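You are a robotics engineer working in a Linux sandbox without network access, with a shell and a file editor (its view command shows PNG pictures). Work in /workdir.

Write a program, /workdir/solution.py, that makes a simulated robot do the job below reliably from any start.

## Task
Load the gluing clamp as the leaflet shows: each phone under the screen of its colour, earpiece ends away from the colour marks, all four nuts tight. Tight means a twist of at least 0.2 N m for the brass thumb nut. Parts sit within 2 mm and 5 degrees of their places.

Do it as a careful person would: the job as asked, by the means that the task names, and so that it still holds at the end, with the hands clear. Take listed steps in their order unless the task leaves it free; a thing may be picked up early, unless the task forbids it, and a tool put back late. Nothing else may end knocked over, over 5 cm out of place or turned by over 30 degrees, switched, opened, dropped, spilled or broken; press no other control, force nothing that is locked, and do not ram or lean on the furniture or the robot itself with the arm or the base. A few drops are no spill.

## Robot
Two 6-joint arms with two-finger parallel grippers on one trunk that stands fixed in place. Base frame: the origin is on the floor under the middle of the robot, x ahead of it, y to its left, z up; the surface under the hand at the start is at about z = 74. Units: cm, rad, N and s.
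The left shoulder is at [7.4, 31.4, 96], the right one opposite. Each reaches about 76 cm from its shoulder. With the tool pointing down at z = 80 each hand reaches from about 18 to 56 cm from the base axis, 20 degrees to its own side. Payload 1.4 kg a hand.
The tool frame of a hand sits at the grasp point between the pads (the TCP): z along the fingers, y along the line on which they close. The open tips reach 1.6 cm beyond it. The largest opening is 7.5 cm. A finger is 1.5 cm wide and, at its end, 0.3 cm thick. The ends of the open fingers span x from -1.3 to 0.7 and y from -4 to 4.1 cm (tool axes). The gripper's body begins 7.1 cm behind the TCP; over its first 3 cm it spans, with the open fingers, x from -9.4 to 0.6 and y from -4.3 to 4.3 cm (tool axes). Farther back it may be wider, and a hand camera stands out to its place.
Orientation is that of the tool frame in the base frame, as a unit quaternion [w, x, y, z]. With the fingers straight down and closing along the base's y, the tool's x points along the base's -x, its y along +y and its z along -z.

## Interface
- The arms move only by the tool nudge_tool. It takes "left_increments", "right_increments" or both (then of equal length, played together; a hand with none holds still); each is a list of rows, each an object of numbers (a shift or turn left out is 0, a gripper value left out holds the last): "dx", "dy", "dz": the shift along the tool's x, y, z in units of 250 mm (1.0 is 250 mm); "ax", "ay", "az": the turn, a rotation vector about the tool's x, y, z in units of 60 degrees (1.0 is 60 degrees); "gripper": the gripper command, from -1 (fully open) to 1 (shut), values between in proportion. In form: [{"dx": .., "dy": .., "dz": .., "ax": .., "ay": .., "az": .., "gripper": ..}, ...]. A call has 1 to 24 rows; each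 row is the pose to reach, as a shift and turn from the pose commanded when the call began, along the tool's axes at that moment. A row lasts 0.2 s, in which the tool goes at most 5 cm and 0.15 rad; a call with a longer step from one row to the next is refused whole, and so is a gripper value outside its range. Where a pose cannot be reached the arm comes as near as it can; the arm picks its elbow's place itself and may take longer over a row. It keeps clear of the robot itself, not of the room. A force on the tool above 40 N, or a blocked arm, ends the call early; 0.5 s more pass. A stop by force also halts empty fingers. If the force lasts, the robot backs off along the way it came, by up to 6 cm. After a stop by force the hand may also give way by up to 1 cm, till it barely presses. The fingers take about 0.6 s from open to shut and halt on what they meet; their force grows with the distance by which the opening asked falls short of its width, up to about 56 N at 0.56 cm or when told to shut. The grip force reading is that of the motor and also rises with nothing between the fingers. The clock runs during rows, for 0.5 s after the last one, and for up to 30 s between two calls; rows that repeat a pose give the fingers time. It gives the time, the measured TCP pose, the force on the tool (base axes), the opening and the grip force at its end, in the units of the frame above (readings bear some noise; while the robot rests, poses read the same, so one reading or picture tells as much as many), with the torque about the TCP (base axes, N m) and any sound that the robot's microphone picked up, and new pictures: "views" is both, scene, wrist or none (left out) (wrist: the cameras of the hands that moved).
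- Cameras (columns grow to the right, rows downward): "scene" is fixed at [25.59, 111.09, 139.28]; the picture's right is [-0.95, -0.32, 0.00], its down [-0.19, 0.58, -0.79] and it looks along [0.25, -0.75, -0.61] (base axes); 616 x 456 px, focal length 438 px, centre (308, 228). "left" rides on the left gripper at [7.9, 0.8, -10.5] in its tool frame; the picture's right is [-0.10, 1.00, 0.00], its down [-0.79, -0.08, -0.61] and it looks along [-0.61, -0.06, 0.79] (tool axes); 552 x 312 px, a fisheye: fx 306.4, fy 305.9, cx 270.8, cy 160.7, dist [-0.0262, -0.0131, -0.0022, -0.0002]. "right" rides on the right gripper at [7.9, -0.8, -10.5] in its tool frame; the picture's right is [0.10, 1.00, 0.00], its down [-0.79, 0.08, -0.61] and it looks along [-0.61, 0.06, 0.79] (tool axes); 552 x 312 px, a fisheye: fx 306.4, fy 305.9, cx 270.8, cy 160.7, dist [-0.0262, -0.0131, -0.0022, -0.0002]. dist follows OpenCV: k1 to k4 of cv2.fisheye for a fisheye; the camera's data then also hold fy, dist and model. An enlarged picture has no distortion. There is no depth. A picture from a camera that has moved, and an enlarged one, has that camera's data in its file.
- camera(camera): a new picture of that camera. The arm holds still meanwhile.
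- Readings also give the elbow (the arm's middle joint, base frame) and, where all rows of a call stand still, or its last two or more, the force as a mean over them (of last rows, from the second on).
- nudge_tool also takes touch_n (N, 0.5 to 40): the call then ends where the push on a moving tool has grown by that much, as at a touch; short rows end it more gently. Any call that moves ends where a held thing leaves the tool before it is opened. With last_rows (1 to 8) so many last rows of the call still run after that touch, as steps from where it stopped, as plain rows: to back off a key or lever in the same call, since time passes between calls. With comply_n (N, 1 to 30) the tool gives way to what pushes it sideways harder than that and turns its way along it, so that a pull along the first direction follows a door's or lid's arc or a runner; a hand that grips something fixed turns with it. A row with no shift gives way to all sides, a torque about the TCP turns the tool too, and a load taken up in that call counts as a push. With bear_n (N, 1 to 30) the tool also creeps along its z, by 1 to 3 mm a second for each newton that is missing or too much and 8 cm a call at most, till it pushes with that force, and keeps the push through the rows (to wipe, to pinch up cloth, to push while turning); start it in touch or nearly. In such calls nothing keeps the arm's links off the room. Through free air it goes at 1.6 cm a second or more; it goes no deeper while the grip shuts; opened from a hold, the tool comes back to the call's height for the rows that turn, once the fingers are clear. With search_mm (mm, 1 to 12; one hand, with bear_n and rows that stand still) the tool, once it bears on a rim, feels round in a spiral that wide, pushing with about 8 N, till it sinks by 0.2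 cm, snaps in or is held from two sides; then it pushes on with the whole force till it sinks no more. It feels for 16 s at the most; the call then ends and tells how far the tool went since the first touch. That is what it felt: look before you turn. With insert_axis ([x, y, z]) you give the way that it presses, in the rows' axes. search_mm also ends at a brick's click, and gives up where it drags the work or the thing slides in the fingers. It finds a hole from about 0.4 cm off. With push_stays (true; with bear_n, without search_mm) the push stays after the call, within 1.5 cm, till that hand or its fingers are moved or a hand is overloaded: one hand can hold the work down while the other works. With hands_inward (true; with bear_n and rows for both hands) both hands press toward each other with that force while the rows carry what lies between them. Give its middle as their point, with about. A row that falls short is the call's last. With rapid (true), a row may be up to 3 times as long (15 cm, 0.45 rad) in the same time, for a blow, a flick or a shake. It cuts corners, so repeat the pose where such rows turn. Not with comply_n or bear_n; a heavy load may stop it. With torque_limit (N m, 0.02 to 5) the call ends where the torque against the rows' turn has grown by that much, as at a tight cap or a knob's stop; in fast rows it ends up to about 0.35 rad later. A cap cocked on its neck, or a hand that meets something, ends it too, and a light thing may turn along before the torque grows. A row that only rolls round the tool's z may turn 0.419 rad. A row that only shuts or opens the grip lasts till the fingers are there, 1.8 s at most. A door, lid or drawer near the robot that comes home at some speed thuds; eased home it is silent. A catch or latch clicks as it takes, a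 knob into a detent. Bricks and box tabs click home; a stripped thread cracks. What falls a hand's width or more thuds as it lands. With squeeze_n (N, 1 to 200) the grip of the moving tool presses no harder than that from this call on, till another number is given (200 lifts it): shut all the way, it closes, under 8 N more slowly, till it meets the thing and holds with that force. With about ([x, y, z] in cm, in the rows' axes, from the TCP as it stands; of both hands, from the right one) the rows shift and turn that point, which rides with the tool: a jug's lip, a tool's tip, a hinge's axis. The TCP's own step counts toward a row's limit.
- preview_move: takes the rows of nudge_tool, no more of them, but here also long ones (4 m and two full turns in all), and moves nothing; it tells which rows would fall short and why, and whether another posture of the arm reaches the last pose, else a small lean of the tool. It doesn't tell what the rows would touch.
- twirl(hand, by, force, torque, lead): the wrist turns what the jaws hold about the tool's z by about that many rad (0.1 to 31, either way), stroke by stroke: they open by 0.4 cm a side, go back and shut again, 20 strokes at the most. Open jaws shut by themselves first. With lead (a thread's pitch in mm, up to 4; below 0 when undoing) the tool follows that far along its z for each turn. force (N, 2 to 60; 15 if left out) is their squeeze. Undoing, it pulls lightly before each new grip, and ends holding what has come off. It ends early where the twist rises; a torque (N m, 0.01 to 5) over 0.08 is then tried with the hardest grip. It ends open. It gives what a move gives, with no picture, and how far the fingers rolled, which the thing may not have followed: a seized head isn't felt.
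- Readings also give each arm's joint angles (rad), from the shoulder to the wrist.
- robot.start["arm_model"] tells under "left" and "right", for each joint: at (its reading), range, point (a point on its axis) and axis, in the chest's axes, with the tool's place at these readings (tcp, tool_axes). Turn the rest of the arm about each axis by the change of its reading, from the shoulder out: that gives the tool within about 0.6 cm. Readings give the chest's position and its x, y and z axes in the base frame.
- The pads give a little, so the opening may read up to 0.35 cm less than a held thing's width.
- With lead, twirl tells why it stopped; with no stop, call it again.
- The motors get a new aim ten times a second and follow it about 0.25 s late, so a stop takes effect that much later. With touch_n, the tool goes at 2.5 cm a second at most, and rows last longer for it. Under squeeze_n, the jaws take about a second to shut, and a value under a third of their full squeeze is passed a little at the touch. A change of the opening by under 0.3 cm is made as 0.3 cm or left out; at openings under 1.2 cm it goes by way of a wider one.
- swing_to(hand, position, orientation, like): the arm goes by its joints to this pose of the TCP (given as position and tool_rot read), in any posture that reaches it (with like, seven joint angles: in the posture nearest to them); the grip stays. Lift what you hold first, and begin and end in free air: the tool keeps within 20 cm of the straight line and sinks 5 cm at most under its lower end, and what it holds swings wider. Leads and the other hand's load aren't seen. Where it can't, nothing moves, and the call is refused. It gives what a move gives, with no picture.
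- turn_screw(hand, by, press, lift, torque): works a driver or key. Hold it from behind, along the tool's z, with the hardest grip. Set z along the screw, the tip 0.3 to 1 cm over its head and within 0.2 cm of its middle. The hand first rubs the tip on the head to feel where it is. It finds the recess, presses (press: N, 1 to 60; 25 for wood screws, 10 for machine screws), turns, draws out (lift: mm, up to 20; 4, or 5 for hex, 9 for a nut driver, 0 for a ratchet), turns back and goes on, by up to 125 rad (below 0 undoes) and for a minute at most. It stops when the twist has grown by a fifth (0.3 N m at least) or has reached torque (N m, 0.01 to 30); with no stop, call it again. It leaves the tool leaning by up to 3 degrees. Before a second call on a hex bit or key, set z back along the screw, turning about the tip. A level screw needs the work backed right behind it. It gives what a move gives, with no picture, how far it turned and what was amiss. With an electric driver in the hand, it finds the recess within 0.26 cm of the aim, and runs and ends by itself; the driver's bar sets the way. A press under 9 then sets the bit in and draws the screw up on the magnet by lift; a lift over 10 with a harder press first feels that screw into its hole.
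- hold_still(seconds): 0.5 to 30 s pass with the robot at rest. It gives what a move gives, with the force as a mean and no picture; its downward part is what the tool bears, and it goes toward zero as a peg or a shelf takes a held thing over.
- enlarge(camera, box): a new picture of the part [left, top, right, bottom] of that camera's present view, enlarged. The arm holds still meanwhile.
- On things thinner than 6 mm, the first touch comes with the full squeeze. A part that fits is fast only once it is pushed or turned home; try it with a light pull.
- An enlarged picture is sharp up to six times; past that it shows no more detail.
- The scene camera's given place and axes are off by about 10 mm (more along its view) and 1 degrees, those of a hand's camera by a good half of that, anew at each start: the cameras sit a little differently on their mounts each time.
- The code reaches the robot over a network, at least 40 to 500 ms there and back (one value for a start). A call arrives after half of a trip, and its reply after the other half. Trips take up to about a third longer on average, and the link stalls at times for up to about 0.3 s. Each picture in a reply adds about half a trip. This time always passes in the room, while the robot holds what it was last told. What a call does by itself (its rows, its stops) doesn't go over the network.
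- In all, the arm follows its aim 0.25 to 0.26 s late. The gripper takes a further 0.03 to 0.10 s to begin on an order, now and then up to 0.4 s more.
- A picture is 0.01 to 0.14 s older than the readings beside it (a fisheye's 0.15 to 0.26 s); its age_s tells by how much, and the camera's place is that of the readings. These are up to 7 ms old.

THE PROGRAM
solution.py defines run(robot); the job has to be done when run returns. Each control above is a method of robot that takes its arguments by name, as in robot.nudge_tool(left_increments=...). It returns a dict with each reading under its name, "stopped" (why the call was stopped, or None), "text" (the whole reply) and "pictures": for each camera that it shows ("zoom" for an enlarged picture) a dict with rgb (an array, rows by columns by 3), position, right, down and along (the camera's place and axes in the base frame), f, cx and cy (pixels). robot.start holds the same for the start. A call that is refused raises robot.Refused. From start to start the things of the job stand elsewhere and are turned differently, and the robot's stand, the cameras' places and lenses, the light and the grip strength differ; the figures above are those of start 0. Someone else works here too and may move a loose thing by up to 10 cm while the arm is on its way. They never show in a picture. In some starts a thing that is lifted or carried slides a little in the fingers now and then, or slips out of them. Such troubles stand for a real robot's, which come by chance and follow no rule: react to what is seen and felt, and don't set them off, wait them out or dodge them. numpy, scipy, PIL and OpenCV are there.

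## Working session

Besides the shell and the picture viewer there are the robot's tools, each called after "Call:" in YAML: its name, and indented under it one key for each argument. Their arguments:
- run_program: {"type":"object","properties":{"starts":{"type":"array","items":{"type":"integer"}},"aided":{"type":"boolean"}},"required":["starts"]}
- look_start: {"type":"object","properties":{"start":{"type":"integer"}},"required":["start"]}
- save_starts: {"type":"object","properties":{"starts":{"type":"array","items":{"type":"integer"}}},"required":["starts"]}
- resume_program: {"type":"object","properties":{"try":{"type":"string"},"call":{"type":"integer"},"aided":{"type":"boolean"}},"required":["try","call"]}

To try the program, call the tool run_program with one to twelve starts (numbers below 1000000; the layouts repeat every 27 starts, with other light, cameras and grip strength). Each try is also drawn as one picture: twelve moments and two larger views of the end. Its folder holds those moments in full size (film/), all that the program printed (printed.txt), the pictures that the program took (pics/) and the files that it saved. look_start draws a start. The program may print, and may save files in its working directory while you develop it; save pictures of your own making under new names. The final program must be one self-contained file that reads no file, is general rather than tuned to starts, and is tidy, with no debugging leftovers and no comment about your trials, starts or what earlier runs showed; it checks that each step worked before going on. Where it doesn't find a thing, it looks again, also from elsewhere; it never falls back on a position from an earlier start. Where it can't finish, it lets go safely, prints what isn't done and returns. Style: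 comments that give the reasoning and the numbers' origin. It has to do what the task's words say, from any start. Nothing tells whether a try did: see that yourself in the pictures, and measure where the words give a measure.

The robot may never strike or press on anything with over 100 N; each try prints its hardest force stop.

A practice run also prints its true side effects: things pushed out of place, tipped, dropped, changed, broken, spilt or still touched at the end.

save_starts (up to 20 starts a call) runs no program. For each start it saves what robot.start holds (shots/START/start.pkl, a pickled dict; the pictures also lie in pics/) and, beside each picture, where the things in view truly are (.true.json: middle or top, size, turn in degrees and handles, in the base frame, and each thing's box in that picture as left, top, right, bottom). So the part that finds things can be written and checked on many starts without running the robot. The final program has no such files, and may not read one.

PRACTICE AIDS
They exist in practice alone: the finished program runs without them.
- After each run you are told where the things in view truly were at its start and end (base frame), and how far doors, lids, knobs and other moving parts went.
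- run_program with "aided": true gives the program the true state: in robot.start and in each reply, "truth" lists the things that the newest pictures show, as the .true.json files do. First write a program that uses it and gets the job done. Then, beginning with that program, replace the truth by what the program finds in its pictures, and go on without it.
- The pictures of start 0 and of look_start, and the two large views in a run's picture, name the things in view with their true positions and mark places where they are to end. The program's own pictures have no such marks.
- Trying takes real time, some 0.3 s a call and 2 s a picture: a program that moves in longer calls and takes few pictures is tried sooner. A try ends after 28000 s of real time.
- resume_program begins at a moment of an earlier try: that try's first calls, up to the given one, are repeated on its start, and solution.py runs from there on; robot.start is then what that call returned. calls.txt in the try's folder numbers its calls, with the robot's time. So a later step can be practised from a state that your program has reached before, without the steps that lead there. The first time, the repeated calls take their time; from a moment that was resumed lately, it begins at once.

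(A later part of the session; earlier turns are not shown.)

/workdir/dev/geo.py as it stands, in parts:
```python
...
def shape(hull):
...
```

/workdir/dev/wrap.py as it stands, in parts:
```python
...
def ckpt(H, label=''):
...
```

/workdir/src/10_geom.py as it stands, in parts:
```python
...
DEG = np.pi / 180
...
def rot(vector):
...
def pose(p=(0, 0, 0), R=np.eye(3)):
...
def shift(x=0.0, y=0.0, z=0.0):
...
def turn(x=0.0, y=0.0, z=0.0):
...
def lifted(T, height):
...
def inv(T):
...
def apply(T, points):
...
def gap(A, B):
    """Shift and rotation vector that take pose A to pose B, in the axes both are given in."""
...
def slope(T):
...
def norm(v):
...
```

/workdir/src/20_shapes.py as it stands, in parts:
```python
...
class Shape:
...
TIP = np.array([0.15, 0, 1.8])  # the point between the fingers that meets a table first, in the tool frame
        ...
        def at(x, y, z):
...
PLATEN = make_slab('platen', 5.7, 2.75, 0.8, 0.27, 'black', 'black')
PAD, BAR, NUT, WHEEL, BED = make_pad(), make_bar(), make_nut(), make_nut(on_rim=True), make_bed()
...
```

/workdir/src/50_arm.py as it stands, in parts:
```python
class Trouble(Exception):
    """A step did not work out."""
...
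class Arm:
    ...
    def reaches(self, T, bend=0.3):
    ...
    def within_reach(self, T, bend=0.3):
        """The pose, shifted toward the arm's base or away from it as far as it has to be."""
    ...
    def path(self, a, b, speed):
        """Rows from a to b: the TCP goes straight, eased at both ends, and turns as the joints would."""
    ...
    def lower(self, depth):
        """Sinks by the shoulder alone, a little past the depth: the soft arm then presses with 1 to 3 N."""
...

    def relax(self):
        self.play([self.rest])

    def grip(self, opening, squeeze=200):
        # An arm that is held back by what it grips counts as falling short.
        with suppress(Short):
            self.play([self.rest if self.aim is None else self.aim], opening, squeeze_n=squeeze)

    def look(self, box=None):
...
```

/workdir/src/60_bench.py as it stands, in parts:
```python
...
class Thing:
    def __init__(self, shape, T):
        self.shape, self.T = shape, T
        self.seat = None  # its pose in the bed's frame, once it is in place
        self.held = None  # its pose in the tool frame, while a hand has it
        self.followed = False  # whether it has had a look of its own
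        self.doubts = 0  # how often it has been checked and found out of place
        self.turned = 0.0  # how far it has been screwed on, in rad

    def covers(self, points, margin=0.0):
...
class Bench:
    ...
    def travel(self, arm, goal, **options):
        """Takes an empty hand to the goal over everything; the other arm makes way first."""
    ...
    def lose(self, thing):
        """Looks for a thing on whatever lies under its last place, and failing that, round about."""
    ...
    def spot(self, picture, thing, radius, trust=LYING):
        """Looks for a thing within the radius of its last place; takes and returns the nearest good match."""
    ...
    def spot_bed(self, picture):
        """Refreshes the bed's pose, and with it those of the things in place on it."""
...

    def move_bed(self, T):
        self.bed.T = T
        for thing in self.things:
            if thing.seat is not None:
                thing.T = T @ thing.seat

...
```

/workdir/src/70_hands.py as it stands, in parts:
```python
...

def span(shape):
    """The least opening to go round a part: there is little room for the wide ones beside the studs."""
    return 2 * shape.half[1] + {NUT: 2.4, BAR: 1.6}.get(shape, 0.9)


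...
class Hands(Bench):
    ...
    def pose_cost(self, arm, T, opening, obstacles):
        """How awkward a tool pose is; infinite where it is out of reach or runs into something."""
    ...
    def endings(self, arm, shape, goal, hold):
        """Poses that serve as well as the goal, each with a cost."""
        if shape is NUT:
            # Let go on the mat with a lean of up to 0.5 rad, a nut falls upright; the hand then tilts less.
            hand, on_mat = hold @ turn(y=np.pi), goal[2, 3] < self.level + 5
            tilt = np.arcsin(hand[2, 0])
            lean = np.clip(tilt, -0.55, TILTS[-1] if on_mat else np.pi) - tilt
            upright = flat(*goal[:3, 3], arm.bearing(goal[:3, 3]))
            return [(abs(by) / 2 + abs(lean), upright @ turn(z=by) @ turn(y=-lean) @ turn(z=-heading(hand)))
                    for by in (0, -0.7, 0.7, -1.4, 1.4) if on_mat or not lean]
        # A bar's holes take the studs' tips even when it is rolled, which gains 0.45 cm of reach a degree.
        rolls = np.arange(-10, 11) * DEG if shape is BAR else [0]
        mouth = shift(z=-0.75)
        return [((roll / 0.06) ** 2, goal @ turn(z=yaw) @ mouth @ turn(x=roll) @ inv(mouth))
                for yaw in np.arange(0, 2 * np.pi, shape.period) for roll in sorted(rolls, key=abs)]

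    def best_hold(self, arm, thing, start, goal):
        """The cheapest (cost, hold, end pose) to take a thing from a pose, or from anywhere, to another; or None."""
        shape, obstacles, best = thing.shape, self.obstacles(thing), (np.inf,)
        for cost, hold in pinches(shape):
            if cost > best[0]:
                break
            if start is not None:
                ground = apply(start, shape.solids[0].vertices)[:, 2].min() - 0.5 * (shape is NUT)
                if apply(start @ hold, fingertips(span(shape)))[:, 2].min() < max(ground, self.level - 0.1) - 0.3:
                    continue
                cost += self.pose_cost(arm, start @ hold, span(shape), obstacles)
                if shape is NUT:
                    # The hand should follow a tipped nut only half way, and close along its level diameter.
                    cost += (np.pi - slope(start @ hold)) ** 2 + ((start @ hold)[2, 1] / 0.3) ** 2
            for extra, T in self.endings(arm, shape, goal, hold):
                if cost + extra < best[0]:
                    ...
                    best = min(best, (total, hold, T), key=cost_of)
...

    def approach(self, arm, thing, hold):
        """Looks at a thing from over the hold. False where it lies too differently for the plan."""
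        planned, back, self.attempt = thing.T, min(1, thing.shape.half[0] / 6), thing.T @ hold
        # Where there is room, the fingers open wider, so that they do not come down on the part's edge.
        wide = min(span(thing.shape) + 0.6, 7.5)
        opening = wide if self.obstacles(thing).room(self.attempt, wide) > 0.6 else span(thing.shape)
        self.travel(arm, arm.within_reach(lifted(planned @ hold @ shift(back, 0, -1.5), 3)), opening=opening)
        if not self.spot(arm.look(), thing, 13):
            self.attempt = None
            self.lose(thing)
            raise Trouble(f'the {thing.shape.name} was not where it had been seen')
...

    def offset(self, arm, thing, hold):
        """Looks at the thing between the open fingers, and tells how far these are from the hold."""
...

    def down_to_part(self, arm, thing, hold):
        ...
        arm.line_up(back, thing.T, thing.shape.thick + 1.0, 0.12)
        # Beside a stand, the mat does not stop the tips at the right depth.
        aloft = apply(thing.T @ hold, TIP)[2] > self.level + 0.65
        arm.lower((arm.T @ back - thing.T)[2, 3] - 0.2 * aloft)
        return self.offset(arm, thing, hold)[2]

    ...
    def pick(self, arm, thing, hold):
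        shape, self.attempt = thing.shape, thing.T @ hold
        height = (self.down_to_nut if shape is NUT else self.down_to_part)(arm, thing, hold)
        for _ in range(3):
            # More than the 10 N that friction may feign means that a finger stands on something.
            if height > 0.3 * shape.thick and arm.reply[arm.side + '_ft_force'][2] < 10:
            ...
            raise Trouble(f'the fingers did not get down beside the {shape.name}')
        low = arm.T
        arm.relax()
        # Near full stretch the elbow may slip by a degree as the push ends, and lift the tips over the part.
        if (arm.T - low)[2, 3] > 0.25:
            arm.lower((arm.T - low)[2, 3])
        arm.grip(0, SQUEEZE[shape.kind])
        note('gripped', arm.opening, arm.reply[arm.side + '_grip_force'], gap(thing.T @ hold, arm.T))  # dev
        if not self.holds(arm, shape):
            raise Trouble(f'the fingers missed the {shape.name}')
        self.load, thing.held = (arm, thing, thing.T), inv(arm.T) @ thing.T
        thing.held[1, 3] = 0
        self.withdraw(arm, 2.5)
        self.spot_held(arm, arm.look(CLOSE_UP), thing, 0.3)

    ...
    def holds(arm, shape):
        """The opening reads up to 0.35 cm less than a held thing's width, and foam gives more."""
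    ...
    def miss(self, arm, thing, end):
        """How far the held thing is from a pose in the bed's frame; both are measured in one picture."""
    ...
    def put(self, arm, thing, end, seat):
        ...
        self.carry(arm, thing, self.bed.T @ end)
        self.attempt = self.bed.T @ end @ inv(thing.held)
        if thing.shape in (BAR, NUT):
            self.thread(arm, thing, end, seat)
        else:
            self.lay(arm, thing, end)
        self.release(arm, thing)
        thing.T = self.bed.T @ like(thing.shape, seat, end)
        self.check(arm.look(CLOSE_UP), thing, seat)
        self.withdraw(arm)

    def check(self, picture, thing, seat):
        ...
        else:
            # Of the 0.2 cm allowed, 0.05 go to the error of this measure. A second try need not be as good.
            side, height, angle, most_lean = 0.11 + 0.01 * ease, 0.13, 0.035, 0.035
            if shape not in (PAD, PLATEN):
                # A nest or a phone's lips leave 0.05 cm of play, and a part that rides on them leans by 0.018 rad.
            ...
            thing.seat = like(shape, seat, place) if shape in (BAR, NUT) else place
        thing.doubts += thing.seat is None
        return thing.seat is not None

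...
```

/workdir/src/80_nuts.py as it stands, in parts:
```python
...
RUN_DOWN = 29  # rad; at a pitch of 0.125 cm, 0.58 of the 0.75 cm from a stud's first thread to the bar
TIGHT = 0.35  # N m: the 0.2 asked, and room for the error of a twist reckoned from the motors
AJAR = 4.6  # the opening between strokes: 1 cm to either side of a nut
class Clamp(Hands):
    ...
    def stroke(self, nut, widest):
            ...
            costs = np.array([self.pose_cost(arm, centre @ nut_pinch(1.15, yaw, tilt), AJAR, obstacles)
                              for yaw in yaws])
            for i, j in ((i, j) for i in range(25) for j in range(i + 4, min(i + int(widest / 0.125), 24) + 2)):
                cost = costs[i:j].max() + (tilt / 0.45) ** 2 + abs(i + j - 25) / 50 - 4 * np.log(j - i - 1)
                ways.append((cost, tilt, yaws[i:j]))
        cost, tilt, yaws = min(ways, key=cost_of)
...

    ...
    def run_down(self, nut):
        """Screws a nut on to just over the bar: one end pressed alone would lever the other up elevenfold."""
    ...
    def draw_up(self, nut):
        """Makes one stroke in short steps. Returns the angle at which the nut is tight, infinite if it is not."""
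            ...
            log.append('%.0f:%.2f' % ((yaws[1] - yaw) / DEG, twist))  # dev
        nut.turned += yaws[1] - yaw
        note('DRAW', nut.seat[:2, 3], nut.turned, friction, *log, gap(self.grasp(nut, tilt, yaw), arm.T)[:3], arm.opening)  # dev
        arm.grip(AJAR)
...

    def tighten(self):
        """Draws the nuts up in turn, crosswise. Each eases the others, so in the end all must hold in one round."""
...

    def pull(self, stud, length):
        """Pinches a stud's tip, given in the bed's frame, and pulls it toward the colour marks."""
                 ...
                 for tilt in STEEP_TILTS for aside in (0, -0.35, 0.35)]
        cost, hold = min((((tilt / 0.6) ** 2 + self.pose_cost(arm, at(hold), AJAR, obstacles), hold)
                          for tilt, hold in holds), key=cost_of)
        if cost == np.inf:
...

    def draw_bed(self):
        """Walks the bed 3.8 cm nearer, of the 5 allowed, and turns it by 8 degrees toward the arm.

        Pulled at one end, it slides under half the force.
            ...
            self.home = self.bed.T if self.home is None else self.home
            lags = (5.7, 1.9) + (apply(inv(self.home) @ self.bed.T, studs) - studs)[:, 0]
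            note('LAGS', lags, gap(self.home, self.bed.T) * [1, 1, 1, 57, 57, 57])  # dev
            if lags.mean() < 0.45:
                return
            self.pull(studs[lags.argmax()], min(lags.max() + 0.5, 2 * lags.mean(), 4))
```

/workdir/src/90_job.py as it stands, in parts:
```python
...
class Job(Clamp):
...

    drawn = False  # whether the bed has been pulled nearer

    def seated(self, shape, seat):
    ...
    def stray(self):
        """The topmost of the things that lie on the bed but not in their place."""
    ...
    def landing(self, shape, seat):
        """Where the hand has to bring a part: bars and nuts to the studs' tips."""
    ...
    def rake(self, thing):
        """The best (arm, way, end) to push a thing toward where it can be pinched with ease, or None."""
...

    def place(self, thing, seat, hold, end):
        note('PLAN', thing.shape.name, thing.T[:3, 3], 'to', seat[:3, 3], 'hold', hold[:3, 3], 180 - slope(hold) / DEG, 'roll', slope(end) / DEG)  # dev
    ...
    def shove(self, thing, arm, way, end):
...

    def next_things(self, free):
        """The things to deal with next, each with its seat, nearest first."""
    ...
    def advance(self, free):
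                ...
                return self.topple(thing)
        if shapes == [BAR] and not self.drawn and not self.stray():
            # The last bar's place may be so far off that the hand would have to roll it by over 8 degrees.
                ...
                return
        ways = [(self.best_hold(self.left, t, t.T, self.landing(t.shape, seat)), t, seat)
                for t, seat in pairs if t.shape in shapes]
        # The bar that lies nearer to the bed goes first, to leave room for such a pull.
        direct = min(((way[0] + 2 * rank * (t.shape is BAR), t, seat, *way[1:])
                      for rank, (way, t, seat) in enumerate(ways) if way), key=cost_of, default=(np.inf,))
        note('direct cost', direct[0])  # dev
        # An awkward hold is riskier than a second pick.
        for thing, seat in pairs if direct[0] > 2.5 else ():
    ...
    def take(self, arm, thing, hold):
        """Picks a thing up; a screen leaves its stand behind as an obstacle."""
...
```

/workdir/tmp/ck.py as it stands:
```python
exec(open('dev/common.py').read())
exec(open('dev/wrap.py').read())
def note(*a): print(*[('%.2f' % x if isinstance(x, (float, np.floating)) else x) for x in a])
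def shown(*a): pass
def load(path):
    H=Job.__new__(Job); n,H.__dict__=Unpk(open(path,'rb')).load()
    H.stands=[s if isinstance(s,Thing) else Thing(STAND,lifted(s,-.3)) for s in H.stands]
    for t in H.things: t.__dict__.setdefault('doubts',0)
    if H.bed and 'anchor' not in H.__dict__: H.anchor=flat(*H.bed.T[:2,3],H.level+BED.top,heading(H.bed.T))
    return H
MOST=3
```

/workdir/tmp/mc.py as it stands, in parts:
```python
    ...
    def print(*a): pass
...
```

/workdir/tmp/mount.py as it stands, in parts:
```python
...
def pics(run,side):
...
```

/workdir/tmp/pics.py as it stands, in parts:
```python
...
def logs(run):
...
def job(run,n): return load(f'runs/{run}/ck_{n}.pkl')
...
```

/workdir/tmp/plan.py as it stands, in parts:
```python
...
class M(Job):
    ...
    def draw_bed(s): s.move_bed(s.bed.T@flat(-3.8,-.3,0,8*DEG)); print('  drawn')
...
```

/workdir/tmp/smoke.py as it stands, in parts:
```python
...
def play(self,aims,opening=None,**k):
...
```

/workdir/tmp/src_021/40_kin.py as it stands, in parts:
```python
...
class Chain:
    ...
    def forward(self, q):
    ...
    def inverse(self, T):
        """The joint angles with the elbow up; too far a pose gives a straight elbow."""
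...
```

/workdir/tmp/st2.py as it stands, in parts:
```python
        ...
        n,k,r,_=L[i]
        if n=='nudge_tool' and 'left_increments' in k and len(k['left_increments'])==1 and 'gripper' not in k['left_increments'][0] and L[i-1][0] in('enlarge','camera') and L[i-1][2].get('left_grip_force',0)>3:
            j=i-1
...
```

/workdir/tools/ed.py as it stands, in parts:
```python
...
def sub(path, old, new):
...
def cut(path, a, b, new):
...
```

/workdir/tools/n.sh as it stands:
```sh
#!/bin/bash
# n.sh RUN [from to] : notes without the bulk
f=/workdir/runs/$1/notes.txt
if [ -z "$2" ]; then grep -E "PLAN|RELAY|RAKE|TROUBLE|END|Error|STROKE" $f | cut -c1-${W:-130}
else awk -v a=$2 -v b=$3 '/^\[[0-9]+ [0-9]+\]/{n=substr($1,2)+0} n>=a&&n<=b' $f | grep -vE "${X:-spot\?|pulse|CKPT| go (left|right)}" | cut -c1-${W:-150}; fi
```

```bash
cd /workdir; sed -i "s/and L\[i-1\]\[2\].get('left_grip_force',0)>3//" tmp/st2.py; timeout 500 python3 tmp/st2.py
```

```text
029_start28 38 [(289, 'P pad [50.41', [0.22, 0.02, 0.12])]
029_start29 41 [(146, 'P gold phone', [0.44, -0.08, 0.62]), (158, 'P gold phone', [0.15, -0.05, 0.37]), (204, 'P blue phone', [0.26, -0.09, 0.46]), (256, 'P blue screen', [0.26, -0.26, 0.49]), (270, 'P blue screen', [0.13, -0.05, 0.17]), (290, 'P blue screen', [0.03, -0.1, 0.14]), (368, 'P gold screen', [0.1, -0.04, 0.17])]
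029_start30 33 [(325, 'P pad [51.96', [0.35, 0.12, 0.42])]
029_start31 42 [(375, 'P pad [57.35', [0.3, 0.08, 0.4]), (398, 'P pad [57.21', [0.09, -0.06, 0.13])]
029_start32 11 [(210, 'P white screen', [0.01, -0.11, 0.1]), (262, 'P blue screen', [0.06, -0.09, 0.15])]
029_start33 39 [(193, 'P blue phone', [0.09, -0.05, 0.13]), (344, 'P pad [58.82', [0.14, 0.03, 0.32])]
029_start35 46 [(318, 'P blue screen', [0.06, -0.1, 0.12]), (337, 'P blue screen', [0.02, -0.1, 0.14]), (449, 'P pad [58.39', [0.17, -0.02, 0.24]), (537, 'P platen [59.35', [0.03, -0.11, 0.07]), (552, 'P platen [59.14', [0.0, -0.11, 0.12])]
029_start38 40 [(90, 'P blue phone', [0.02, -0.1, 0.07]), (298, 'P pad [53.40', [0.06, -0.1, 0.1]), (436, 'P platen [57.29', [0.18, -0.11, 0.33])]
029_start39 50 [(106, 'P white phone', [0.07, -0.14, 0.15]), (185, 'P white screen', [0.33, -0.01, 0.47]), (296, 'P blue screen', [0.09, 0.05, 0.21]), (382, 'P gold screen', [0.07, -0.11, 0.2])]
029_start40 41 [(280, 'P pad [58.03', [0.33, 0.15, 0.47]), (511, 'P platen [58.47', [-0.02, -0.14, 0.16])]
029_start66 0 []
029_start93 43 [(110, 'P white phone', [0.11, -0.06, 0.12]), (234, 'P white screen', [0.55, -0.05, 0.93]), (281, 'P white screen', [0.08, -0.07, 0.17]), (425, 'P gold screen', [0.11, -0.03, 0.19]), (747, 'P platen [47.32', [0.1, 0.03, 0.15])]
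030_start14 35 [(217, 'P blue screen', [-0.06, -0.12, 0.14]), (320, 'P gold screen', [0.39, -0.17, 0.61]), (335, 'P gold screen', [0.1, 0.01, 0.15]), (350, 'P gold screen', [0.22, -0.17, 0.33]), (416, 'P pad [60.90', [0.21, 0.06, 0.3]), (483, 'P pad [48.93', [0.33, -0.13, 0.6]), (549, 'P platen [41.44', [0.04, -0.12, 0.12])]
030_start15 42 [(636, 'P platen [', [0.11, -0.07, 0.1])]
030_start16 38 []
030_start17 42 [(278, 'P blue screen', [0.11, -0.06, 0.19]), (437, 'P platen [48.18', [-0.03, -0.1, 0.12]), (468, 'P platen [', [0.14, -0.12, 0.39])]
030_start18 49 [(470, 'P pad [59.17', [0.16, 0.1, 0.22]), (493, 'P pad [59.17', [0.05, 0.12, 0.08]), (765, 'P platen [41.75', [0.24, -0.1, 0.27])]
030_start19 45 []
030_start20 38 [(333, 'P pad [54.80', [0.11, -0.04, 0.1]), (372, 'P platen [48.57', [-0.04, -0.11, 0.07])]
030_start21 42 [(357, 'P pad [52.96', [0.09, 0.1, 0.32]), (518, 'P platen [36.42', [0.03, -0.1, 0.13])]
030_start22 41 []
030_start23 47 [(211, 'P blue phone', [0.12, 0.0, 0.26])]
030_start24 39 [(306, 'P pad [52.77', [0.26, 0.0, 0.37]), (398, 'P platen [54.04', [0.23, -0.2, 0.54])]
030_start25 57 [(117, 'P gold phone', [0.26, -0.14, 0.63]), (131, 'P gold phone', [0.05, -0.1, 0.21]), (152, 'P gold phone', [0.12, 0.05, 0.22]), (196, 'P gold phone', [0.11, 0.05, 0.14]), (235, 'P blue phone', [-0.13, 0.07, -0.11]), (253, 'P blue phone', [0.1, -0.02, 0.19]), (322, 'P blue phone', [0.11, 0.09, 0.34]), (513, 'P pad [57.11', [0.08, -0.14, 0.14]), (582, 'P pad [53.06', [0.32, -0.13, 0.53]), (595, 'P pad [56.82', [0.1, -0.17, 0.37]), (735, 'P platen [', [-0.11, 0.16, -0.13]), (834, 'P platen [', [0.37, -0.26, 0.73]), (847, 'P platen [', [-0.02, -0.13, 0.18]), (901, 'P platen [56.54', [0.1, 0.04, 0.15])]
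```

```bash
cd /workdir; sed -i "s/and L\[i-1\]\[0\] in('enlarge','camera') :/and L[i-1][0] in('enlarge','camera') and r.get('left_grip_force',0)>3:/" tmp/st2.py; timeout 500 python3 tmp/st2.py | cut -c1-420
```

```text
029_start28 19 []
029_start29 22 [(146, 'P gold phone', [0.44, -0.08, 0.62]), (158, 'P gold phone', [0.15, -0.05, 0.37]), (204, 'P blue phone', [0.26, -0.09, 0.46]), (290, 'P blue screen', [0.03, -0.1, 0.14]), (368, 'P gold screen', [0.1, -0.04, 0.17])]
029_start30 16 []
029_start31 21 []
029_start32 6 []
029_start33 19 [(193, 'P blue phone', [0.09, -0.05, 0.13])]
029_start35 23 [(318, 'P blue screen', [0.06, -0.1, 0.12]), (337, 'P blue screen', [0.02, -0.1, 0.14]), (537, 'P platen [59.35', [0.03, -0.11, 0.07])]
029_start38 20 [(90, 'P blue phone', [0.02, -0.1, 0.07])]
029_start39 27 [(106, 'P white phone', [0.07, -0.14, 0.15]), (185, 'P white screen', [0.33, -0.01, 0.47]), (296, 'P blue screen', [0.09, 0.05, 0.21])]
029_start40 21 []
029_start66 0 []
029_start93 22 [(110, 'P white phone', [0.11, -0.06, 0.12]), (281, 'P white screen', [0.08, -0.07, 0.17]), (425, 'P gold screen', [0.11, -0.03, 0.19]), (747, 'P platen [47.32', [0.1, 0.03, 0.15])]
030_start14 21 [(320, 'P gold screen', [0.39, -0.17, 0.61]), (335, 'P gold screen', [0.1, 0.01, 0.15]), (350, 'P gold screen', [0.22, -0.17, 0.33]), (483, 'P pad [48.93', [0.33, -0.13, 0.6]), (549, 'P platen [41.44', [0.04, -0.12, 0.12])]
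030_start15 24 [(636, 'P platen [', [0.11, -0.07, 0.1])]
030_start16 20 []
030_start17 22 [(278, 'P blue screen', [0.11, -0.06, 0.19])]
030_start18 27 [(493, 'P pad [59.17', [0.05, 0.12, 0.08]), (765, 'P platen [41.75', [0.24, -0.1, 0.27])]
030_start19 25 []
030_start20 19 []
030_start21 22 [(518, 'P platen [36.42', [0.03, -0.1, 0.13])]
030_start22 22 []
030_start23 22 [(211, 'P blue phone', [0.12, 0.0, 0.26])]
030_start24 20 []
030_start25 33 [(117, 'P gold phone', [0.26, -0.14, 0.63]), (131, 'P gold phone', [0.05, -0.1, 0.21]), (152, 'P gold phone', [0.12, 0.05, 0.22]), (196, 'P gold phone', [0.11, 0.05, 0.14]), (235, 'P blue phone', [-0.13, 0.07, -0.11]), (253, 'P blue phone', [0.1, -0.02, 0.19]), (322, 'P blue phone', [0.11, 0.09, 0.34]), (582, 'P pad [53.06', [0.32, -0.13, 0.53]), (834, 'P platen [', [0.37, -0.26, 0.73]), (847, 'P plate
```

```bash
cd /workdir; for a in "14 478 486" "18 760 769" "25 577 586" "25 829 851" "14 316 353"; do set -- $a; echo "== $a"; X="spot|pulse|CKPT| go (left|right)|held|bed |hop|free" W=130 tools/n.sh 030_start$1 $2 $3; done
```

```text
== 14 478 486
[480 876] miss [ 0.42 -0.18  1.35 -0.33 -0.78  0.01]
[481 878] lower 1.35 3.59 [-0.25  0.16 -1.39  0.01  0.02  0.00] [-2.7, 1.9, 0.1]
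[482 878] miss [ 0.19 -0.07  0.06  0.30  0.40 -0.04]
[485 881] miss [ 0.15 -0.05  0.48  0.35  0.63 -0.03]
== 18 760 769
[762 1348] miss [ 0.43 -0.07  1.43  0.47 -1.70 -0.16]
[763 1350] lower 1.43 3.75 [-0.43  0.07 -1.46  0.01  0.03  0.00] [-7.4, 1.1, 0.5]
[764 1350] miss [ 0.02 -0.02 -0.00  0.52 -0.01 -0.21]
[767 1352] CHECK platen [-0.22 -0.05  0.16  0.03 -2.32  0.05]
[768 1355] direct cost 0.32
[768 1355] PLAN platen [56.68 21.08 78.28] to [ 0.00 -8.40  2.52] hold [-1.15  0.00  0.97] 16.00 roll 0.07
== 25 577 586
[579 901] miss [ 0.20 -0.05  0.66 -0.58 -0.68  0.20]
[580 904] lower 0.66 3.18 [-0.23  0.08 -0.79  0.01  0.01 -0.00] [-2.9, 2.6, 1.1]
[581 904] miss [ 0.04  0.04  0.04 -0.24 -0.14  0.15]
[584 906] CHECK pad [ 0.41 -0.17  0.00 -0.01 -0.06  0.19]
[585 909] direct cost 1.20
[585 909] PLAN pad [56.82  2.23 77.35] to [ 0.00 -8.40  1.72] hold [-0.54  0.00  0.85] 29.00 roll 0.22
== 25 829 851
[831 1306] miss [ 0.12 -0.29  0.86 -0.88 -1.23 -0.18]
[832 1308] lower 0.86 3.21 [-0.08  0.01 -0.31  0.00  0.00 -0.00] [-2.8, 0.8, 2.3]
[833 1308] miss [ 0.11 -0.27  0.75 -0.93 -1.09 -0.23]
[838 1314] miss [ 0.37 -0.11  1.30 -0.26 -1.90  0.22]
[841 1316] miss [ 0.27 -0.22  1.17 -0.62 -1.62  0.01]
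[844 1319] miss [ 0.25 -0.25  1.17 -0.75 -1.54 -0.04]
[845 1321] lower 1.17 3.54 [-0.21  0.04 -0.66  0.01  0.01 -0.00] [-5.1, 2.5, 1.6]
[846 1321] miss [ 0.16 -0.19  0.72 -0.48 -0.84 -0.10]
[850 1325] miss [ 0.27 -0.04  0.73  0.01 -1.28  0.18]
== 14 316 353
[317 611] miss [ 0.53 -0.43  1.58 -0.02 -1.91 -0.07]
[318 613] lower 1.58 4.06 [-0.34  0.12 -1.52  0.01  0.03  0.00] [-2.9, 0.5, 0.2]
[319 613] miss [ 0.15 -0.31  0.13  0.36 -0.43 -0.12]
[322 619] miss [ 0.37 -0.17  1.09 -0.19 -1.05  0.04]
[327 624] miss [ 0.53 -0.04  1.37  0.24 -1.38  0.07]
[332 630] miss [ 0.46 -0.08  1.29  0.01 -1.16 -0.03]
[333 632] lower 1.29 3.69 [-0.41  0.15 -1.41  0.01  0.03 -0.00] [-5.8, 2.1, 0.6]
[334 632] miss [ 0.09  0.03 -0.04  0.47 -0.18  0.02]
[337 637] miss [ 0.20 -0.23  0.67 -0.34 -0.70 -0.15]
[342 642] miss [ 0.41  0.12  1.06  0.71 -1.16 -0.02]
[347 650] miss [ 0.45 -0.35  1.45 -0.42 -1.73 -0.22]
[348 652] lower 1.45 3.89 [-0.12 -0.05 -1.36  0.01  0.02  0.00] [-7.5, 3.1, 1.6]
[349 652] miss [ 0.38 -0.32  0.07 -0.39 -0.25 -0.28]
```

```bash
cd /workdir; cat > tmp/st3.py <<'E'
exec(open('tmp/pics.py').read())
np.set_printoptions(suppress=True,precision=2,linewidth=200,floatmode='fixed')
def trace(run,n):
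    L,_,cks=logs(run); c=max(k for k in cks if k<=n-4); H=job(run,c); arm=H.left; T=arm.chain.forward(arm.aim); out=[]
    for i in range(c+1,n+1):
        name,k,r,_=L[i]
        if name=='swing_to' and k['hand']=='left':
            w,x,y,z=k['orientation']; T=pose(k['position'],Rotation.from_quat((x,y,z,w)).as_matrix())
        if name=='nudge_tool' and 'left_increments' in k:
            row=k['left_increments'][-1]
            T=T@pose(25*np.array([row[a] for a in('dx','dy','dz')]),rot(60*DEG*np.array([row[a] for a in('ax','ay','az')])))
            arm.take(r); out.append((i,len(k['left_increments']),arm.chain.inverse(T),arm.q.copy(),r['left_ft_force']))
    print(run,n,'q',out[-1][3]/DEG)
    for a,b in list(zip(out,out[1:]))[-3:]:
        print('  ',b[0],b[1],'daim',((b[2]-a[2])/DEG)[:4],'dq',((b[3]-a[3])/DEG)[:4],'aim-q',((b[2]-b[3])/DEG)[:4],b[4])
for run,n in [('030_start25',582),('030_start25',834),('030_start25',117),('030_start18',765),('030_start14',483),('030_start14',320),('029_start29',146),('029_start29',204),('029_start39',185),('030_start25',847),('030_start14',549)]:
    trace(run,n)
E
timeout 500 python3 tmp/st3.py
```

```text
030_start25 582 q [ 31.51  63.78  51.80  35.54 103.08  27.90]
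   578 3 daim [-0.00 -0.01  0.01 -0.20] dq [ 0.01  0.02  0.12 -0.02] aim-q [ 0.07 -0.34 -1.12  0.26] [1.7, -0.3, 0.3]
   580 6 daim [ 0.01  3.20  0.12 -0.02] dq [ 0.07  0.82  0.02 -0.06] aim-q [ 0.02  2.04 -1.02  0.30] [-2.9, 2.6, 1.1]
   582 1 daim [ 0.07 -2.36  0.02 -0.06] dq [-0.07 -0.18 -0.62  0.03] aim-q [ 0.16 -0.13 -0.38  0.21] [-3.0, 1.9, 0.2]
030_start25 834 q [ 31.91  61.07  55.03  34.65 102.80  28.19]
   830 3 daim [-0.06 -0.01  0.10 -0.02] dq [-0.07 -0.00  0.06 -0.08] aim-q [ 0.12 -0.57 -1.04 -0.11] [3.1, -2.2, -1.6]
   832 6 daim [-0.07  3.21  0.06 -0.08] dq [ 0.01  0.30  0.06 -0.11] aim-q [ 0.05  2.34 -1.04 -0.08] [-2.8, 0.8, 2.3]
   834 1 daim [ 0.01 -2.91  0.06 -0.11] dq [ 0.02 -0.21 -0.97  0.25] aim-q [ 0.04 -0.36 -0.01 -0.44] [-3.5, 3.3, -0.5]
030_start25 117 q [21.58 66.46 46.19 50.24 93.39 20.50]
   113 3 daim [-0.01  0.05 -0.12  0.08] dq [-0.07  0.01 -0.01  0.18] aim-q [ 0.14 -0.59 -0.48 -0.29] [-0.3, 0.5, -1.3]
   115 6 daim [-0.07  3.69 -0.01  0.18] dq [ 0.03  1.69 -0.38  0.01] aim-q [ 0.04  1.41 -0.11 -0.12] [-6.9, 2.7, 1.1]
   117 1 daim [ 0.03 -2.00 -0.38  0.01] dq [ 0.02 -0.22 -0.93  0.56] aim-q [ 0.05 -0.37  0.44 -0.67] [-6.2, 2.4, -1.2]
030_start18 765 q [ 9.11 67.10 41.60 64.42 90.80 12.07]
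   761 3 daim [ 0.03  0.03 -0.10  0.57] dq [ 0.05  0.03 -0.10 -0.07] aim-q [ 0.12 -0.42 -0.12 -0.07] [-6.2, 1.0, -1.4]
   763 6 daim [ 0.05  3.77 -0.10 -0.07] dq [ 0.02  2.41 -1.30  0.87] aim-q [ 0.15  0.94  1.08 -1.02] [-7.4, 1.1, 0.5]
   765 1 daim [ 0.02 -1.33 -1.30  0.87] dq [ 0.08  0.02 -0.67  0.15] aim-q [ 0.09 -0.40  0.45 -0.29] [-6.2, 2.1, -1.8]
030_start14 483 q [26.41 63.07 51.20 43.19 99.60 24.28]
   479 3 daim [ 0.05  0.01 -0.10  0.10] dq [ 0.00  0.02 -0.09  0.04] aim-q [-0.05 -0.75 -0.02  0.01] [-0.5, 0.0, -0.6]
   481 6 daim [ 0.00  3.61 -0.09  0.04] dq [-0.03  1.90 -0.72  0.22] aim-q [-0.02  0.96  0.61 -0.17] [-2.7, 1.9, 0.1]
   483 1 daim [-0.03 -1.68 -0.72  0.22] dq [-0.03 -0.13 -0.98  0.41] aim-q [-0.02 -0.60  0.86 -0.36] [-2.4, 1.5, -1.6]
030_start14 320 q [16.98 68.07 41.16 59.39 92.82 16.32]
   316 3 daim [-0.08 -0.07 -0.40  0.81] dq [-0.01  0.02 -0.09  0.03] aim-q [-0.07 -0.18 -1.04  0.46] [-2.6, 0.6, -0.5]
   318 6 daim [-0.01  4.08 -0.09  0.03] dq [-0.04  2.01 -0.44 -0.08] aim-q [-0.04  1.89 -0.69  0.56] [-2.9, 0.5, 0.2]
   320 1 daim [-0.04 -2.06 -0.44 -0.08] dq [ 0.06 -0.07 -1.23  0.43] aim-q [-0.14 -0.10  0.09  0.06] [-4.0, 1.4, -0.9]
029_start29 146 q [10.84 68.09 42.60 59.58 91.28 12.22]
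   142 3 daim [ 0.01  0.03 -0.34  0.05] dq [ 0.00 -0.06 -0.06  0.14] aim-q [-0.04 -0.58 -0.33 -0.25] [-2.2, 0.6, -1.9]
   144 6 daim [ 0.00  3.87 -0.06  0.14] dq [-0.02  2.05 -0.86  0.14] aim-q [-0.02  1.24  0.47 -0.26] [-5.5, 0.1, 1.5]
   146 1 daim [-0.02 -1.87 -0.86  0.14] dq [-0.01 -0.05 -1.33  0.55] aim-q [-0.02 -0.59  0.94 -0.67] [-0.5, -0.3, -1.0]
029_start29 204 q [20.72 65.03 49.43 49.14 96.00 21.60]
   200 3 daim [-0.06  0.01  0.00 -0.02] dq [ 0.03 -0.03  0.06 -0.03] aim-q [-0.05 -0.68 -0.35 -0.40] [-3.4, 1.2, -0.9]
   202 6 daim [ 0.03  3.65  0.06 -0.03] dq [ 0.03  1.52 -0.07 -0.01] aim-q [-0.05  1.45 -0.21 -0.41] [-1.8, 1.7, 1.3]
   204 1 daim [ 0.03 -2.16 -0.07 -0.01] dq [-0.01 -0.18 -0.67  0.29] aim-q [-0.01 -0.54  0.38 -0.72] [-4.4, 2.3, -0.8]
029_start39 185 q [ 8.00 61.32 56.36 36.68 94.32  6.19]
   181 6 daim [-0.02  3.66 -0.00  0.00] dq [ 0.08  1.47 -0.22  0.14] aim-q [-0.09  1.92 -0.54 -0.12] [-6.9, 0.7, 0.8]
   183 2 daim [ 0.00  0.44  0.00 -0.00] dq [ 0.01  0.11 -0.15  0.11] aim-q [-0.10  2.25 -0.39 -0.23] [-7.9, 0.2, 2.6]
   185 1 daim [ 0.09 -2.54 -0.37  0.25] dq [-0.05 -0.10 -0.78  0.25] aim-q [ 0.04 -0.19  0.02 -0.24] [-2.8, -0.2, -0.7]
030_start25 847 q [ 32.07  61.65  54.90  35.43 103.10  28.19]
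   843 3 daim [-0.07 -0.01 -0.07  0.00] dq [-0.01 -0.00  0.01  0.03] aim-q [ 0.07 -0.57 -0.99 -0.21] [2.6, -1.6, -1.2]
   845 6 daim [-0.01  3.54  0.01  0.03] dq [ 0.06  0.75 -0.11  0.11] aim-q [-0.01  2.22 -0.87 -0.29] [-5.1, 2.5, 1.6]
   847 1 daim [ 0.06 -2.79 -0.11  0.11] dq [ 0.14 -0.13 -0.11  0.08] aim-q [-0.09 -0.44 -0.87 -0.27] [-0.7, 1.2, -0.3]
030_start14 549 q [ 7.29 60.10 56.31 52.71 90.93  7.21]
   545 13 daim [-0.35  0.47  3.75 -5.57] dq [ 0.01  0.41  1.70 -3.42] aim-q [-0.55  0.79  0.93 -1.21] [0.1, -0.5, 0.3]
   547 6 daim [ 0.48  1.39 -0.82  0.84] dq [ 0.03  1.07 -0.01  0.06] aim-q [-0.11  1.10  0.11 -0.42] [-2.9, -0.4, 0.5]
   549 1 daim [ 0.03 -1.88 -0.01  0.06] dq [ 0.14 -0.10 -0.09  0.07] aim-q [-0.21 -0.67  0.20 -0.44] [1.4, -0.7, 0.3]
```

```bash
cd /workdir; cat > tmp/e31.py <<'E'
import sys; sys.path.insert(0,'tools')
from ed import *
# arm
sub(50,'''    def relax(self):
        self.play([self.rest])
''','''    def relax(self):
        self.play([self.rest])

    def ease(self):
        """Takes back half the shoulder's lead, which keeps it from sinking; all of it would let the elbow slip."""
        self.play(self.aim + np.outer((0.25, 0.5), self.SHOULDER * (self.rest - self.aim)))
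''')
# things
sub(60,'''        self.turned = 0.0  # how far it has been screwed on, in rad
''','''        self.misses = 0  # how often in a row the fingers have failed to take it
        self.turned, self.snug = 0.0, False  # how far it has been screwed on, in rad, and whether it was ever tight
''')
sub(60,'''    def move_bed(self, T):''','''    def spot_round(self, picture, thing):
        """Refreshes what lies beside a thing from the same picture, so that the gaps between them are right."""
        for other in self.things:
            if other is not thing and other.seat is None and norm((other.T - thing.T)[:2, 3]) < 14:
                self.spot(picture, other, 3)
        if self.bed.covers(thing.T[:3, 3], 7):
            self.spot_bed(picture)

    def move_bed(self, T):''')
# hands
sub(70,'''def span(shape):
    """The least opening to go round a part: there is little room for the wide ones beside the studs."""''','''def rolled(T, angle):
    """A bar's holes take the studs' tips even when it is rolled, which gains 0.45 cm of reach a degree."""
    return T @ shift(z=-0.75) @ turn(x=angle) @ shift(z=0.75)


def span(shape):
    """The usual opening to go round a part: there is little room for the wide ones beside the studs."""''')
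cut(70,'''        # A bar's holes take the studs' tips even when it is rolled, which gains 0.45 cm of reach a degree.
        rolls''','''    def best_hold(''','''        rolls = np.arange(-10, 11) * DEG if shape is BAR else [0]
        return [((roll / 0.06) ** 2, rolled(goal @ turn(z=yaw), roll))
                for yaw in np.arange(0, 2 * np.pi, shape.period) for roll in sorted(rolls, key=abs)]

''')
cut(70,'''    def approach(self, arm, thing, hold):''','''    def offset(self''','''    def opening_for(self, thing, T):
        """The opening with the least risk that a finger comes down on the part's edge, or on a neighbour."""
        width, obstacles = 2 * thing.shape.half[1], self.obstacles(thing)
        return min(np.arange(min(span(thing.shape) + 0.6, 7.5), width + 0.75, -0.3).round(1),
                   key=lambda opening: np.exp((width - opening) / 0.6) + np.exp(-obstacles.room(T, opening) / 0.3))

    def approach(self, arm, thing, hold):
        """Looks at a thing from over the hold. False where it lies too differently for the plan."""
        planned, back, self.attempt = thing.T, min(1, thing.shape.half[0] / 6), thing.T @ hold
        opening = self.opening_for(thing, self.attempt)
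        self.travel(arm, arm.within_reach(lifted(planned @ hold @ shift(back, 0, -1.5), 3)), opening=opening)
        picture, room = arm.look(), min(self.obstacles(thing).room(self.attempt, opening), 0.7)
        if not self.spot(picture, thing, 13):
            self.attempt = None
            self.lose(thing)
            raise Trouble(f'the {thing.shape.name} was not where it had been seen')
        if thing.misses:
            # A finger may have met a neighbour that lies nearer than it seemed from afar.
            self.spot_round(picture, thing)
            note('room', room, self.obstacles(thing).room(thing.T @ hold, opening), opening)  # dev
            if self.obstacles(thing).room(thing.T @ hold, opening) < room - 0.25:
                return False
        d = gap(planned, thing.T)
        return norm(d[:3]) < 1.2 and norm(d[3:]) < (0.25 if thing.shape is NUT else 0.12)

    def stacked(self, thing):
        """Whether a thing lies on a wider one, which fingertips that reach past it would pinch instead."""
        return thing.shape.kind in ('screen', 'pad') and self.bed.covers(thing.T[:3, 3])

    def unsettle(self, thing):
        """Doubts the part under a pad or a platen, so that it is laid bare and checked again."""
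        under = [t for t in self.things if t.seat is not None and t.covers(thing.T[:3, 3])]
        if under and thing.shape in (PAD, PLATEN):
            note('UNSETTLE', thing.shape.name)  # dev
            max(under, key=lambda t: t.T[2, 3]).seat = None

''')
sub(70,'''        # Beside a stand, the mat does not stop the tips at the right depth.
        aloft = apply(thing.T @ hold, TIP)[2] > self.level + 0.65
        arm.lower((arm.T @ back - thing.T)[2, 3] - 0.2 * aloft)
''','''        # Beside a stand or a stack, nothing stops the tips at the right depth, and they overshoot by 0.3 cm.
        aloft = apply(thing.T @ hold, TIP)[2] > self.level + 0.65
        arm.lower((arm.T @ back - thing.T)[2, 3] - 0.2 * aloft - 0.15 * self.stacked(thing))
''')
sub(70,'''        shape, self.attempt = thing.shape, thing.T @ hold
        height = (self''','''        shape, self.attempt = thing.shape, thing.T @ hold
        hold = lifted(hold, 0.4 * shape.thick * self.stacked(thing))
        thing.misses += 1
        height = (self''')
sub(70,'''        if (arm.T - low)[2, 3] > 0.25:
''','''        if (arm.T - low)[2, 3] + min(height, 0) > 0.25:
''')
sub(70,'''        if not self.holds(arm, shape):
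            raise Trouble(f'the fingers missed the {shape.name}')
        self.load, thing.held = (arm, thing, thing.T), inv(arm.T) @ thing.T
''','''        if not self.holds(arm, shape):
            if arm.opening > 2 * shape.half[1]:
                self.unsettle(thing)
            raise Trouble(f'the fingers missed the {shape.name}')
        self.load, thing.held, thing.misses = (arm, thing, thing.T), inv(arm.T) @ thing.T, 0
''')
sub(70,'''            arm.relax()
            if miss[2] < 0.3 and norm(miss[:2]) < 0.08 + 0.012 * attempt and abs(miss[5]) < 0.02:
                return
''','''            low = arm.T
            arm.ease()
            note('eased', gap(low, arm.T)[:3])  # dev
            if (miss[2] < 0.3 and norm(miss[:2]) < 0.08 + 0.012 * attempt and abs(miss[5]) < 0.02
                    and norm((arm.T - low)[:2, 3]) < 0.15):
                return
''')
sub(70,'''        self.attempt = self.bed.T @ end @ inv(thing.held)
        if thing.shape in (BAR, NUT):
''','''        self.attempt = self.bed.T @ end @ inv(thing.held)
        if thing.shape is BAR:
            # From here the bed may prove a centimetre farther off than planned, which asks for more of a roll.
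            self.miss(arm, thing, end)
            ends = [rolled(end, by * DEG) for by in sorted(range(-3, 4), key=abs)]
            end = next((T for T in ends if arm.reaches(lifted(self.bed.T @ T @ inv(thing.held), 1))), end)
            note('rolled', slope(end) / DEG)  # dev
        if thing.shape in (BAR, NUT):
''')
sub(70,'''0.11 + 0.01 * ease, 0.13, 0.035, 0.035
''','''0.11 + 0.01 * ease, 0.13, 0.035, 0.02 + 0.004 * ease
''')
sub(70,'''        thing.doubts += thing.seat is None
''','''        elif lean > most_lean and thing.doubts == 1:
            self.unsettle(thing)
        thing.doubts += thing.seat is None
''')
# nuts
sub(80,'''                cost = costs[i:j].max() + (tilt / 0.45) ** 2 + abs(i + j - 25) / 50 - 4 * np.log(j - i - 1)
''','''                cost = costs[i:j].max() + steepness + abs(i + j - 25) / 50 - 4 * np.log(j - i - 1)
''')
sub(80,'''                              for yaw in yaws])
''','''                              for yaw in yaws])
            # The steeper the slant, the less well the camera places the nut.
            steepness = (tilt / 0.45) ** 2 + (tilt / 0.7) ** 6
''')
sub(80,'''        nut.turned += yaws[1] - yaw
''','''        nut.turned, nut.snug = nut.turned + yaws[1] - yaw, nut.snug or twist >= TIGHT
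''')
cut(80,'''    def tighten(self):''','''    def pull(self''','''    def draw_round(self, nuts):
        """Draws the nuts up by turns till each has been tight once; returns the most that one had to be turned."""
        angles = []
        for _ in range(20):
            angles += [self.draw_up(nut) for nut in nuts]
            nuts = [nut for nut, angle in zip(nuts, angles[-len(nuts):]) if angle == np.inf]
            if not nuts:
                return max(angles, default=0)
        raise Trouble('the nuts do not get tight')

    def tighten(self):
        """Each nut eases the others, so in the end all must hold in one round."""
        nuts = sorted((t for t in self.things if t.shape is NUT), key=lambda t: (t.seat[0, 3], -t.seat[1, 3]))
        # The near bar is clamped first: worked at a steep slant, the far nuts would shake loose platens astray.
        for pair in (nuts[:2], nuts[2:]):
            for nut in pair:
                if nut.turned < RUN_DOWN - 1:
                    self.run_down(nut)
                    ckpt(self, 'run down')  # dev
            self.draw_round([nut for nut in pair if not nut.snug])
        # The fingers may turn by 0.4 rad before they bear on the knurl.
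        if not any(self.draw_round(nuts) < 0.6 for _ in range(8)):
            raise Trouble('the nuts do not stay tight')

''')
sub(80,'''        cost, hold = min((((tilt / 0.6) ** 2 + self.pose_cost(arm, at(hold), AJAR, obstacles), hold)
''','''        # The bed sticks and then jumps, the less the stiffer the arm; that is with the hand well tilted.
        cost, hold = min((((tilt / 0.3 - 2.2) ** 2 + self.pose_cost(arm, at(hold), AJAR, obstacles), hold)
''')
sub(80,'''    def draw_bed(self):
        """Walks the bed 3.8 cm nearer, of the 5 allowed, and turns it by 8 degrees toward the arm.
''','''    def draw_bed(self, length):
        """Walks the bed about that many cm nearer, and turns it by 8 degrees toward the arm.
''')
sub(80,'''lags = (5.7, 1.9) + (apply''','''lags = (length + 1.9, length - 1.9) + (apply''')
sub(80,'''            if lags.mean() < 0.45:
''','''            # One more jump could take it 2 cm farther.
            if lags.mean() < 0.8:
''')
# job
sub(90,'''    drawn = False  # whether the bed has been pulled nearer
''','''    drawn = 0.0  # how far the bed has been pulled nearer
''')
cut(90,'''        if shapes == [BAR] and not self.drawn''','''        ways = [(self.best_hold(self.left, t''','''        if shapes == [BAR] and not self.stray() and self.bring_bed_near(*free[0]):
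            return
''')
sub(90,'''    def next_things(self, free):''','''    def bring_bed_near(self, shape, seat):
        """Pulls the bed, within the 5 cm allowed, if the last bar's place asks for a roll of over 8 degrees."""
        way = self.best_hold(self.left, Thing(shape, None), None, self.landing(shape, seat))
        note('far bar', way and way[0], way and slope(way[2]) / DEG)  # dev
        length = 3.8 if not way else 2.2 if slope(way[2]) > 8.5 * DEG else 0
        if length <= self.drawn:
            return False
        self.draw_bed(length)
        self.drawn = length
        return True

    def next_things(self, free):''')
sub(90,'''for rank, (way, t, seat) in enumerate(ways) if way), key=cost_of, default=(np.inf,))
''','''for rank, (way, t, seat) in enumerate(ways) if way),
                     key=lambda way: way[0] + 2 * way[1].misses, default=(np.inf,))
''')
sub(90,'''        # The bar that lies nearer to the bed goes first, to leave room for such a pull.
''','''        # The bar that lies nearer to the bed goes first, to leave room for a pull; what was missed goes last.
''')
sub(90,'''    def place(self, thing, seat, hold, end):''','''    def approach(self, arm, thing, hold):
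        """A thing that the fingers keep missing for want of room is pushed to where there is more instead."""
        cramped = thing.misses > 1 and self.obstacles(thing).room(thing.T @ hold, span(thing.shape)) < 0.4
        way = cramped and not self.bed.covers(thing.T[:3, 3]) and self.rake(thing)
        if way:
            thing.misses = 1
            self.shove(thing, *way)
        return not way and super().approach(arm, thing, hold)

    def place(self, thing, seat, hold, end):''')
E
python3 tmp/e31.py && tools/build.sh && awk 'length>120 && !/# dev/' src/*.py; cat tmp/ck.py; grep -n "def lifted" -A4 src/10_geom.py; grep -n "def finger_bodies" -B1 -A12 src/20_shapes.py; grep -n "def make_pad" -A6 src/20_shapes.py;  grep -n "def make_screen" -A8 src/20_shapes.py
```

```text
2532 solution.py
exec(open('dev/common.py').read())
exec(open('dev/wrap.py').read())
def note(*a): print(*[('%.2f' % x if isinstance(x, (float, np.floating)) else x) for x in a])
def shown(*a): pass
def load(path):
    H=Job.__new__(Job); n,H.__dict__=Unpk(open(path,'rb')).load()
    H.stands=[s if isinstance(s,Thing) else Thing(STAND,lifted(s,-.3)) for s in H.stands]
    for t in H.things: t.__dict__.setdefault('doubts',0)
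    if H.bed and 'anchor' not in H.__dict__: H.anchor=flat(*H.bed.T[:2,3],H.level+BED.top,heading(H.bed.T))
    return H
MOST=3
49:def lifted(T, height):
50-    return shift(z=height) @ T
51-
52-
53-def inv(T):
207-@lru_cache(64)
208:def finger_bodies(opening):
209-    tip = [(0, 0, 1.6), (0, 0.3, 1.6), (-1.3, 0, 1.5), (-1.3, 0.3, 1.5)]
210-    neck = [(0, 0, -0.5), (0, 0.7, -0.5), (-3.1, 0, -0.5), (-3.1, 0.5, -0.5)]
211-    root = [(0, 0, -7), (0, 3.3, -7), (-8.7, 0, -7), (-8.7, 1.5, -7)]
212-    bodies = [Solid([(FACE + x, side * (opening / 2 + y), z) for x, y, z in part])
213-              for side in (-1, 1) for part in (tip + neck, neck + root)]
214-    return bodies + [Solid(prism([(x, y) for x in (0.6, -9.4) for y in (-4.6, 4.6)], -12, -6.3))]
215-
216-
217-def fingertips(opening):
218-    return [TIP + (x, side * (opening / 2 + 0.1), 0) for x in (0, -1.1) for side in (-1, 1)]
219-
220-
133:def make_pad(width=5.2):
134-    """In a grip the foam narrows, along its whole length, to the fingers' opening."""
135-    return make_slab('pad', 5.6, width / 2, 0.8, 0.4, 'orange', 'orange')
136-
137-
138-def make_bar():
139-    """It is 2.2 wide, but its rounded edges make it look 0.03 narrower."""
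105:def make_screen(colour):
106-    """u points to the earpiece slot; the other end has the round button."""
107-    a, b = np.array(PHONE_HALF[colour]) - 0.2
108-    shape = Shape(colour + ' screen', (a, b), 0.3)
109-    shape.solid(prism(rounded(a, b), -0.3, 0), 'any', 0.27)
110-    display = (-0.7445 * a, 0.778 * a, -0.899 * b, 0.899 * b)
111-    # The display lacks the bezel's colour; mere darkness would also fit the blue bezel's outer edge.
112-    shape.rectangle(*display, {'white': 'dark', 'gold': 'blue', 'blue': 'gold'}[colour])
113-    shape.rectangle(0.873 * a, 0.899 * a, -0.24 * b, 0.24 * b, 'dark', 0.3, 0.03)
```

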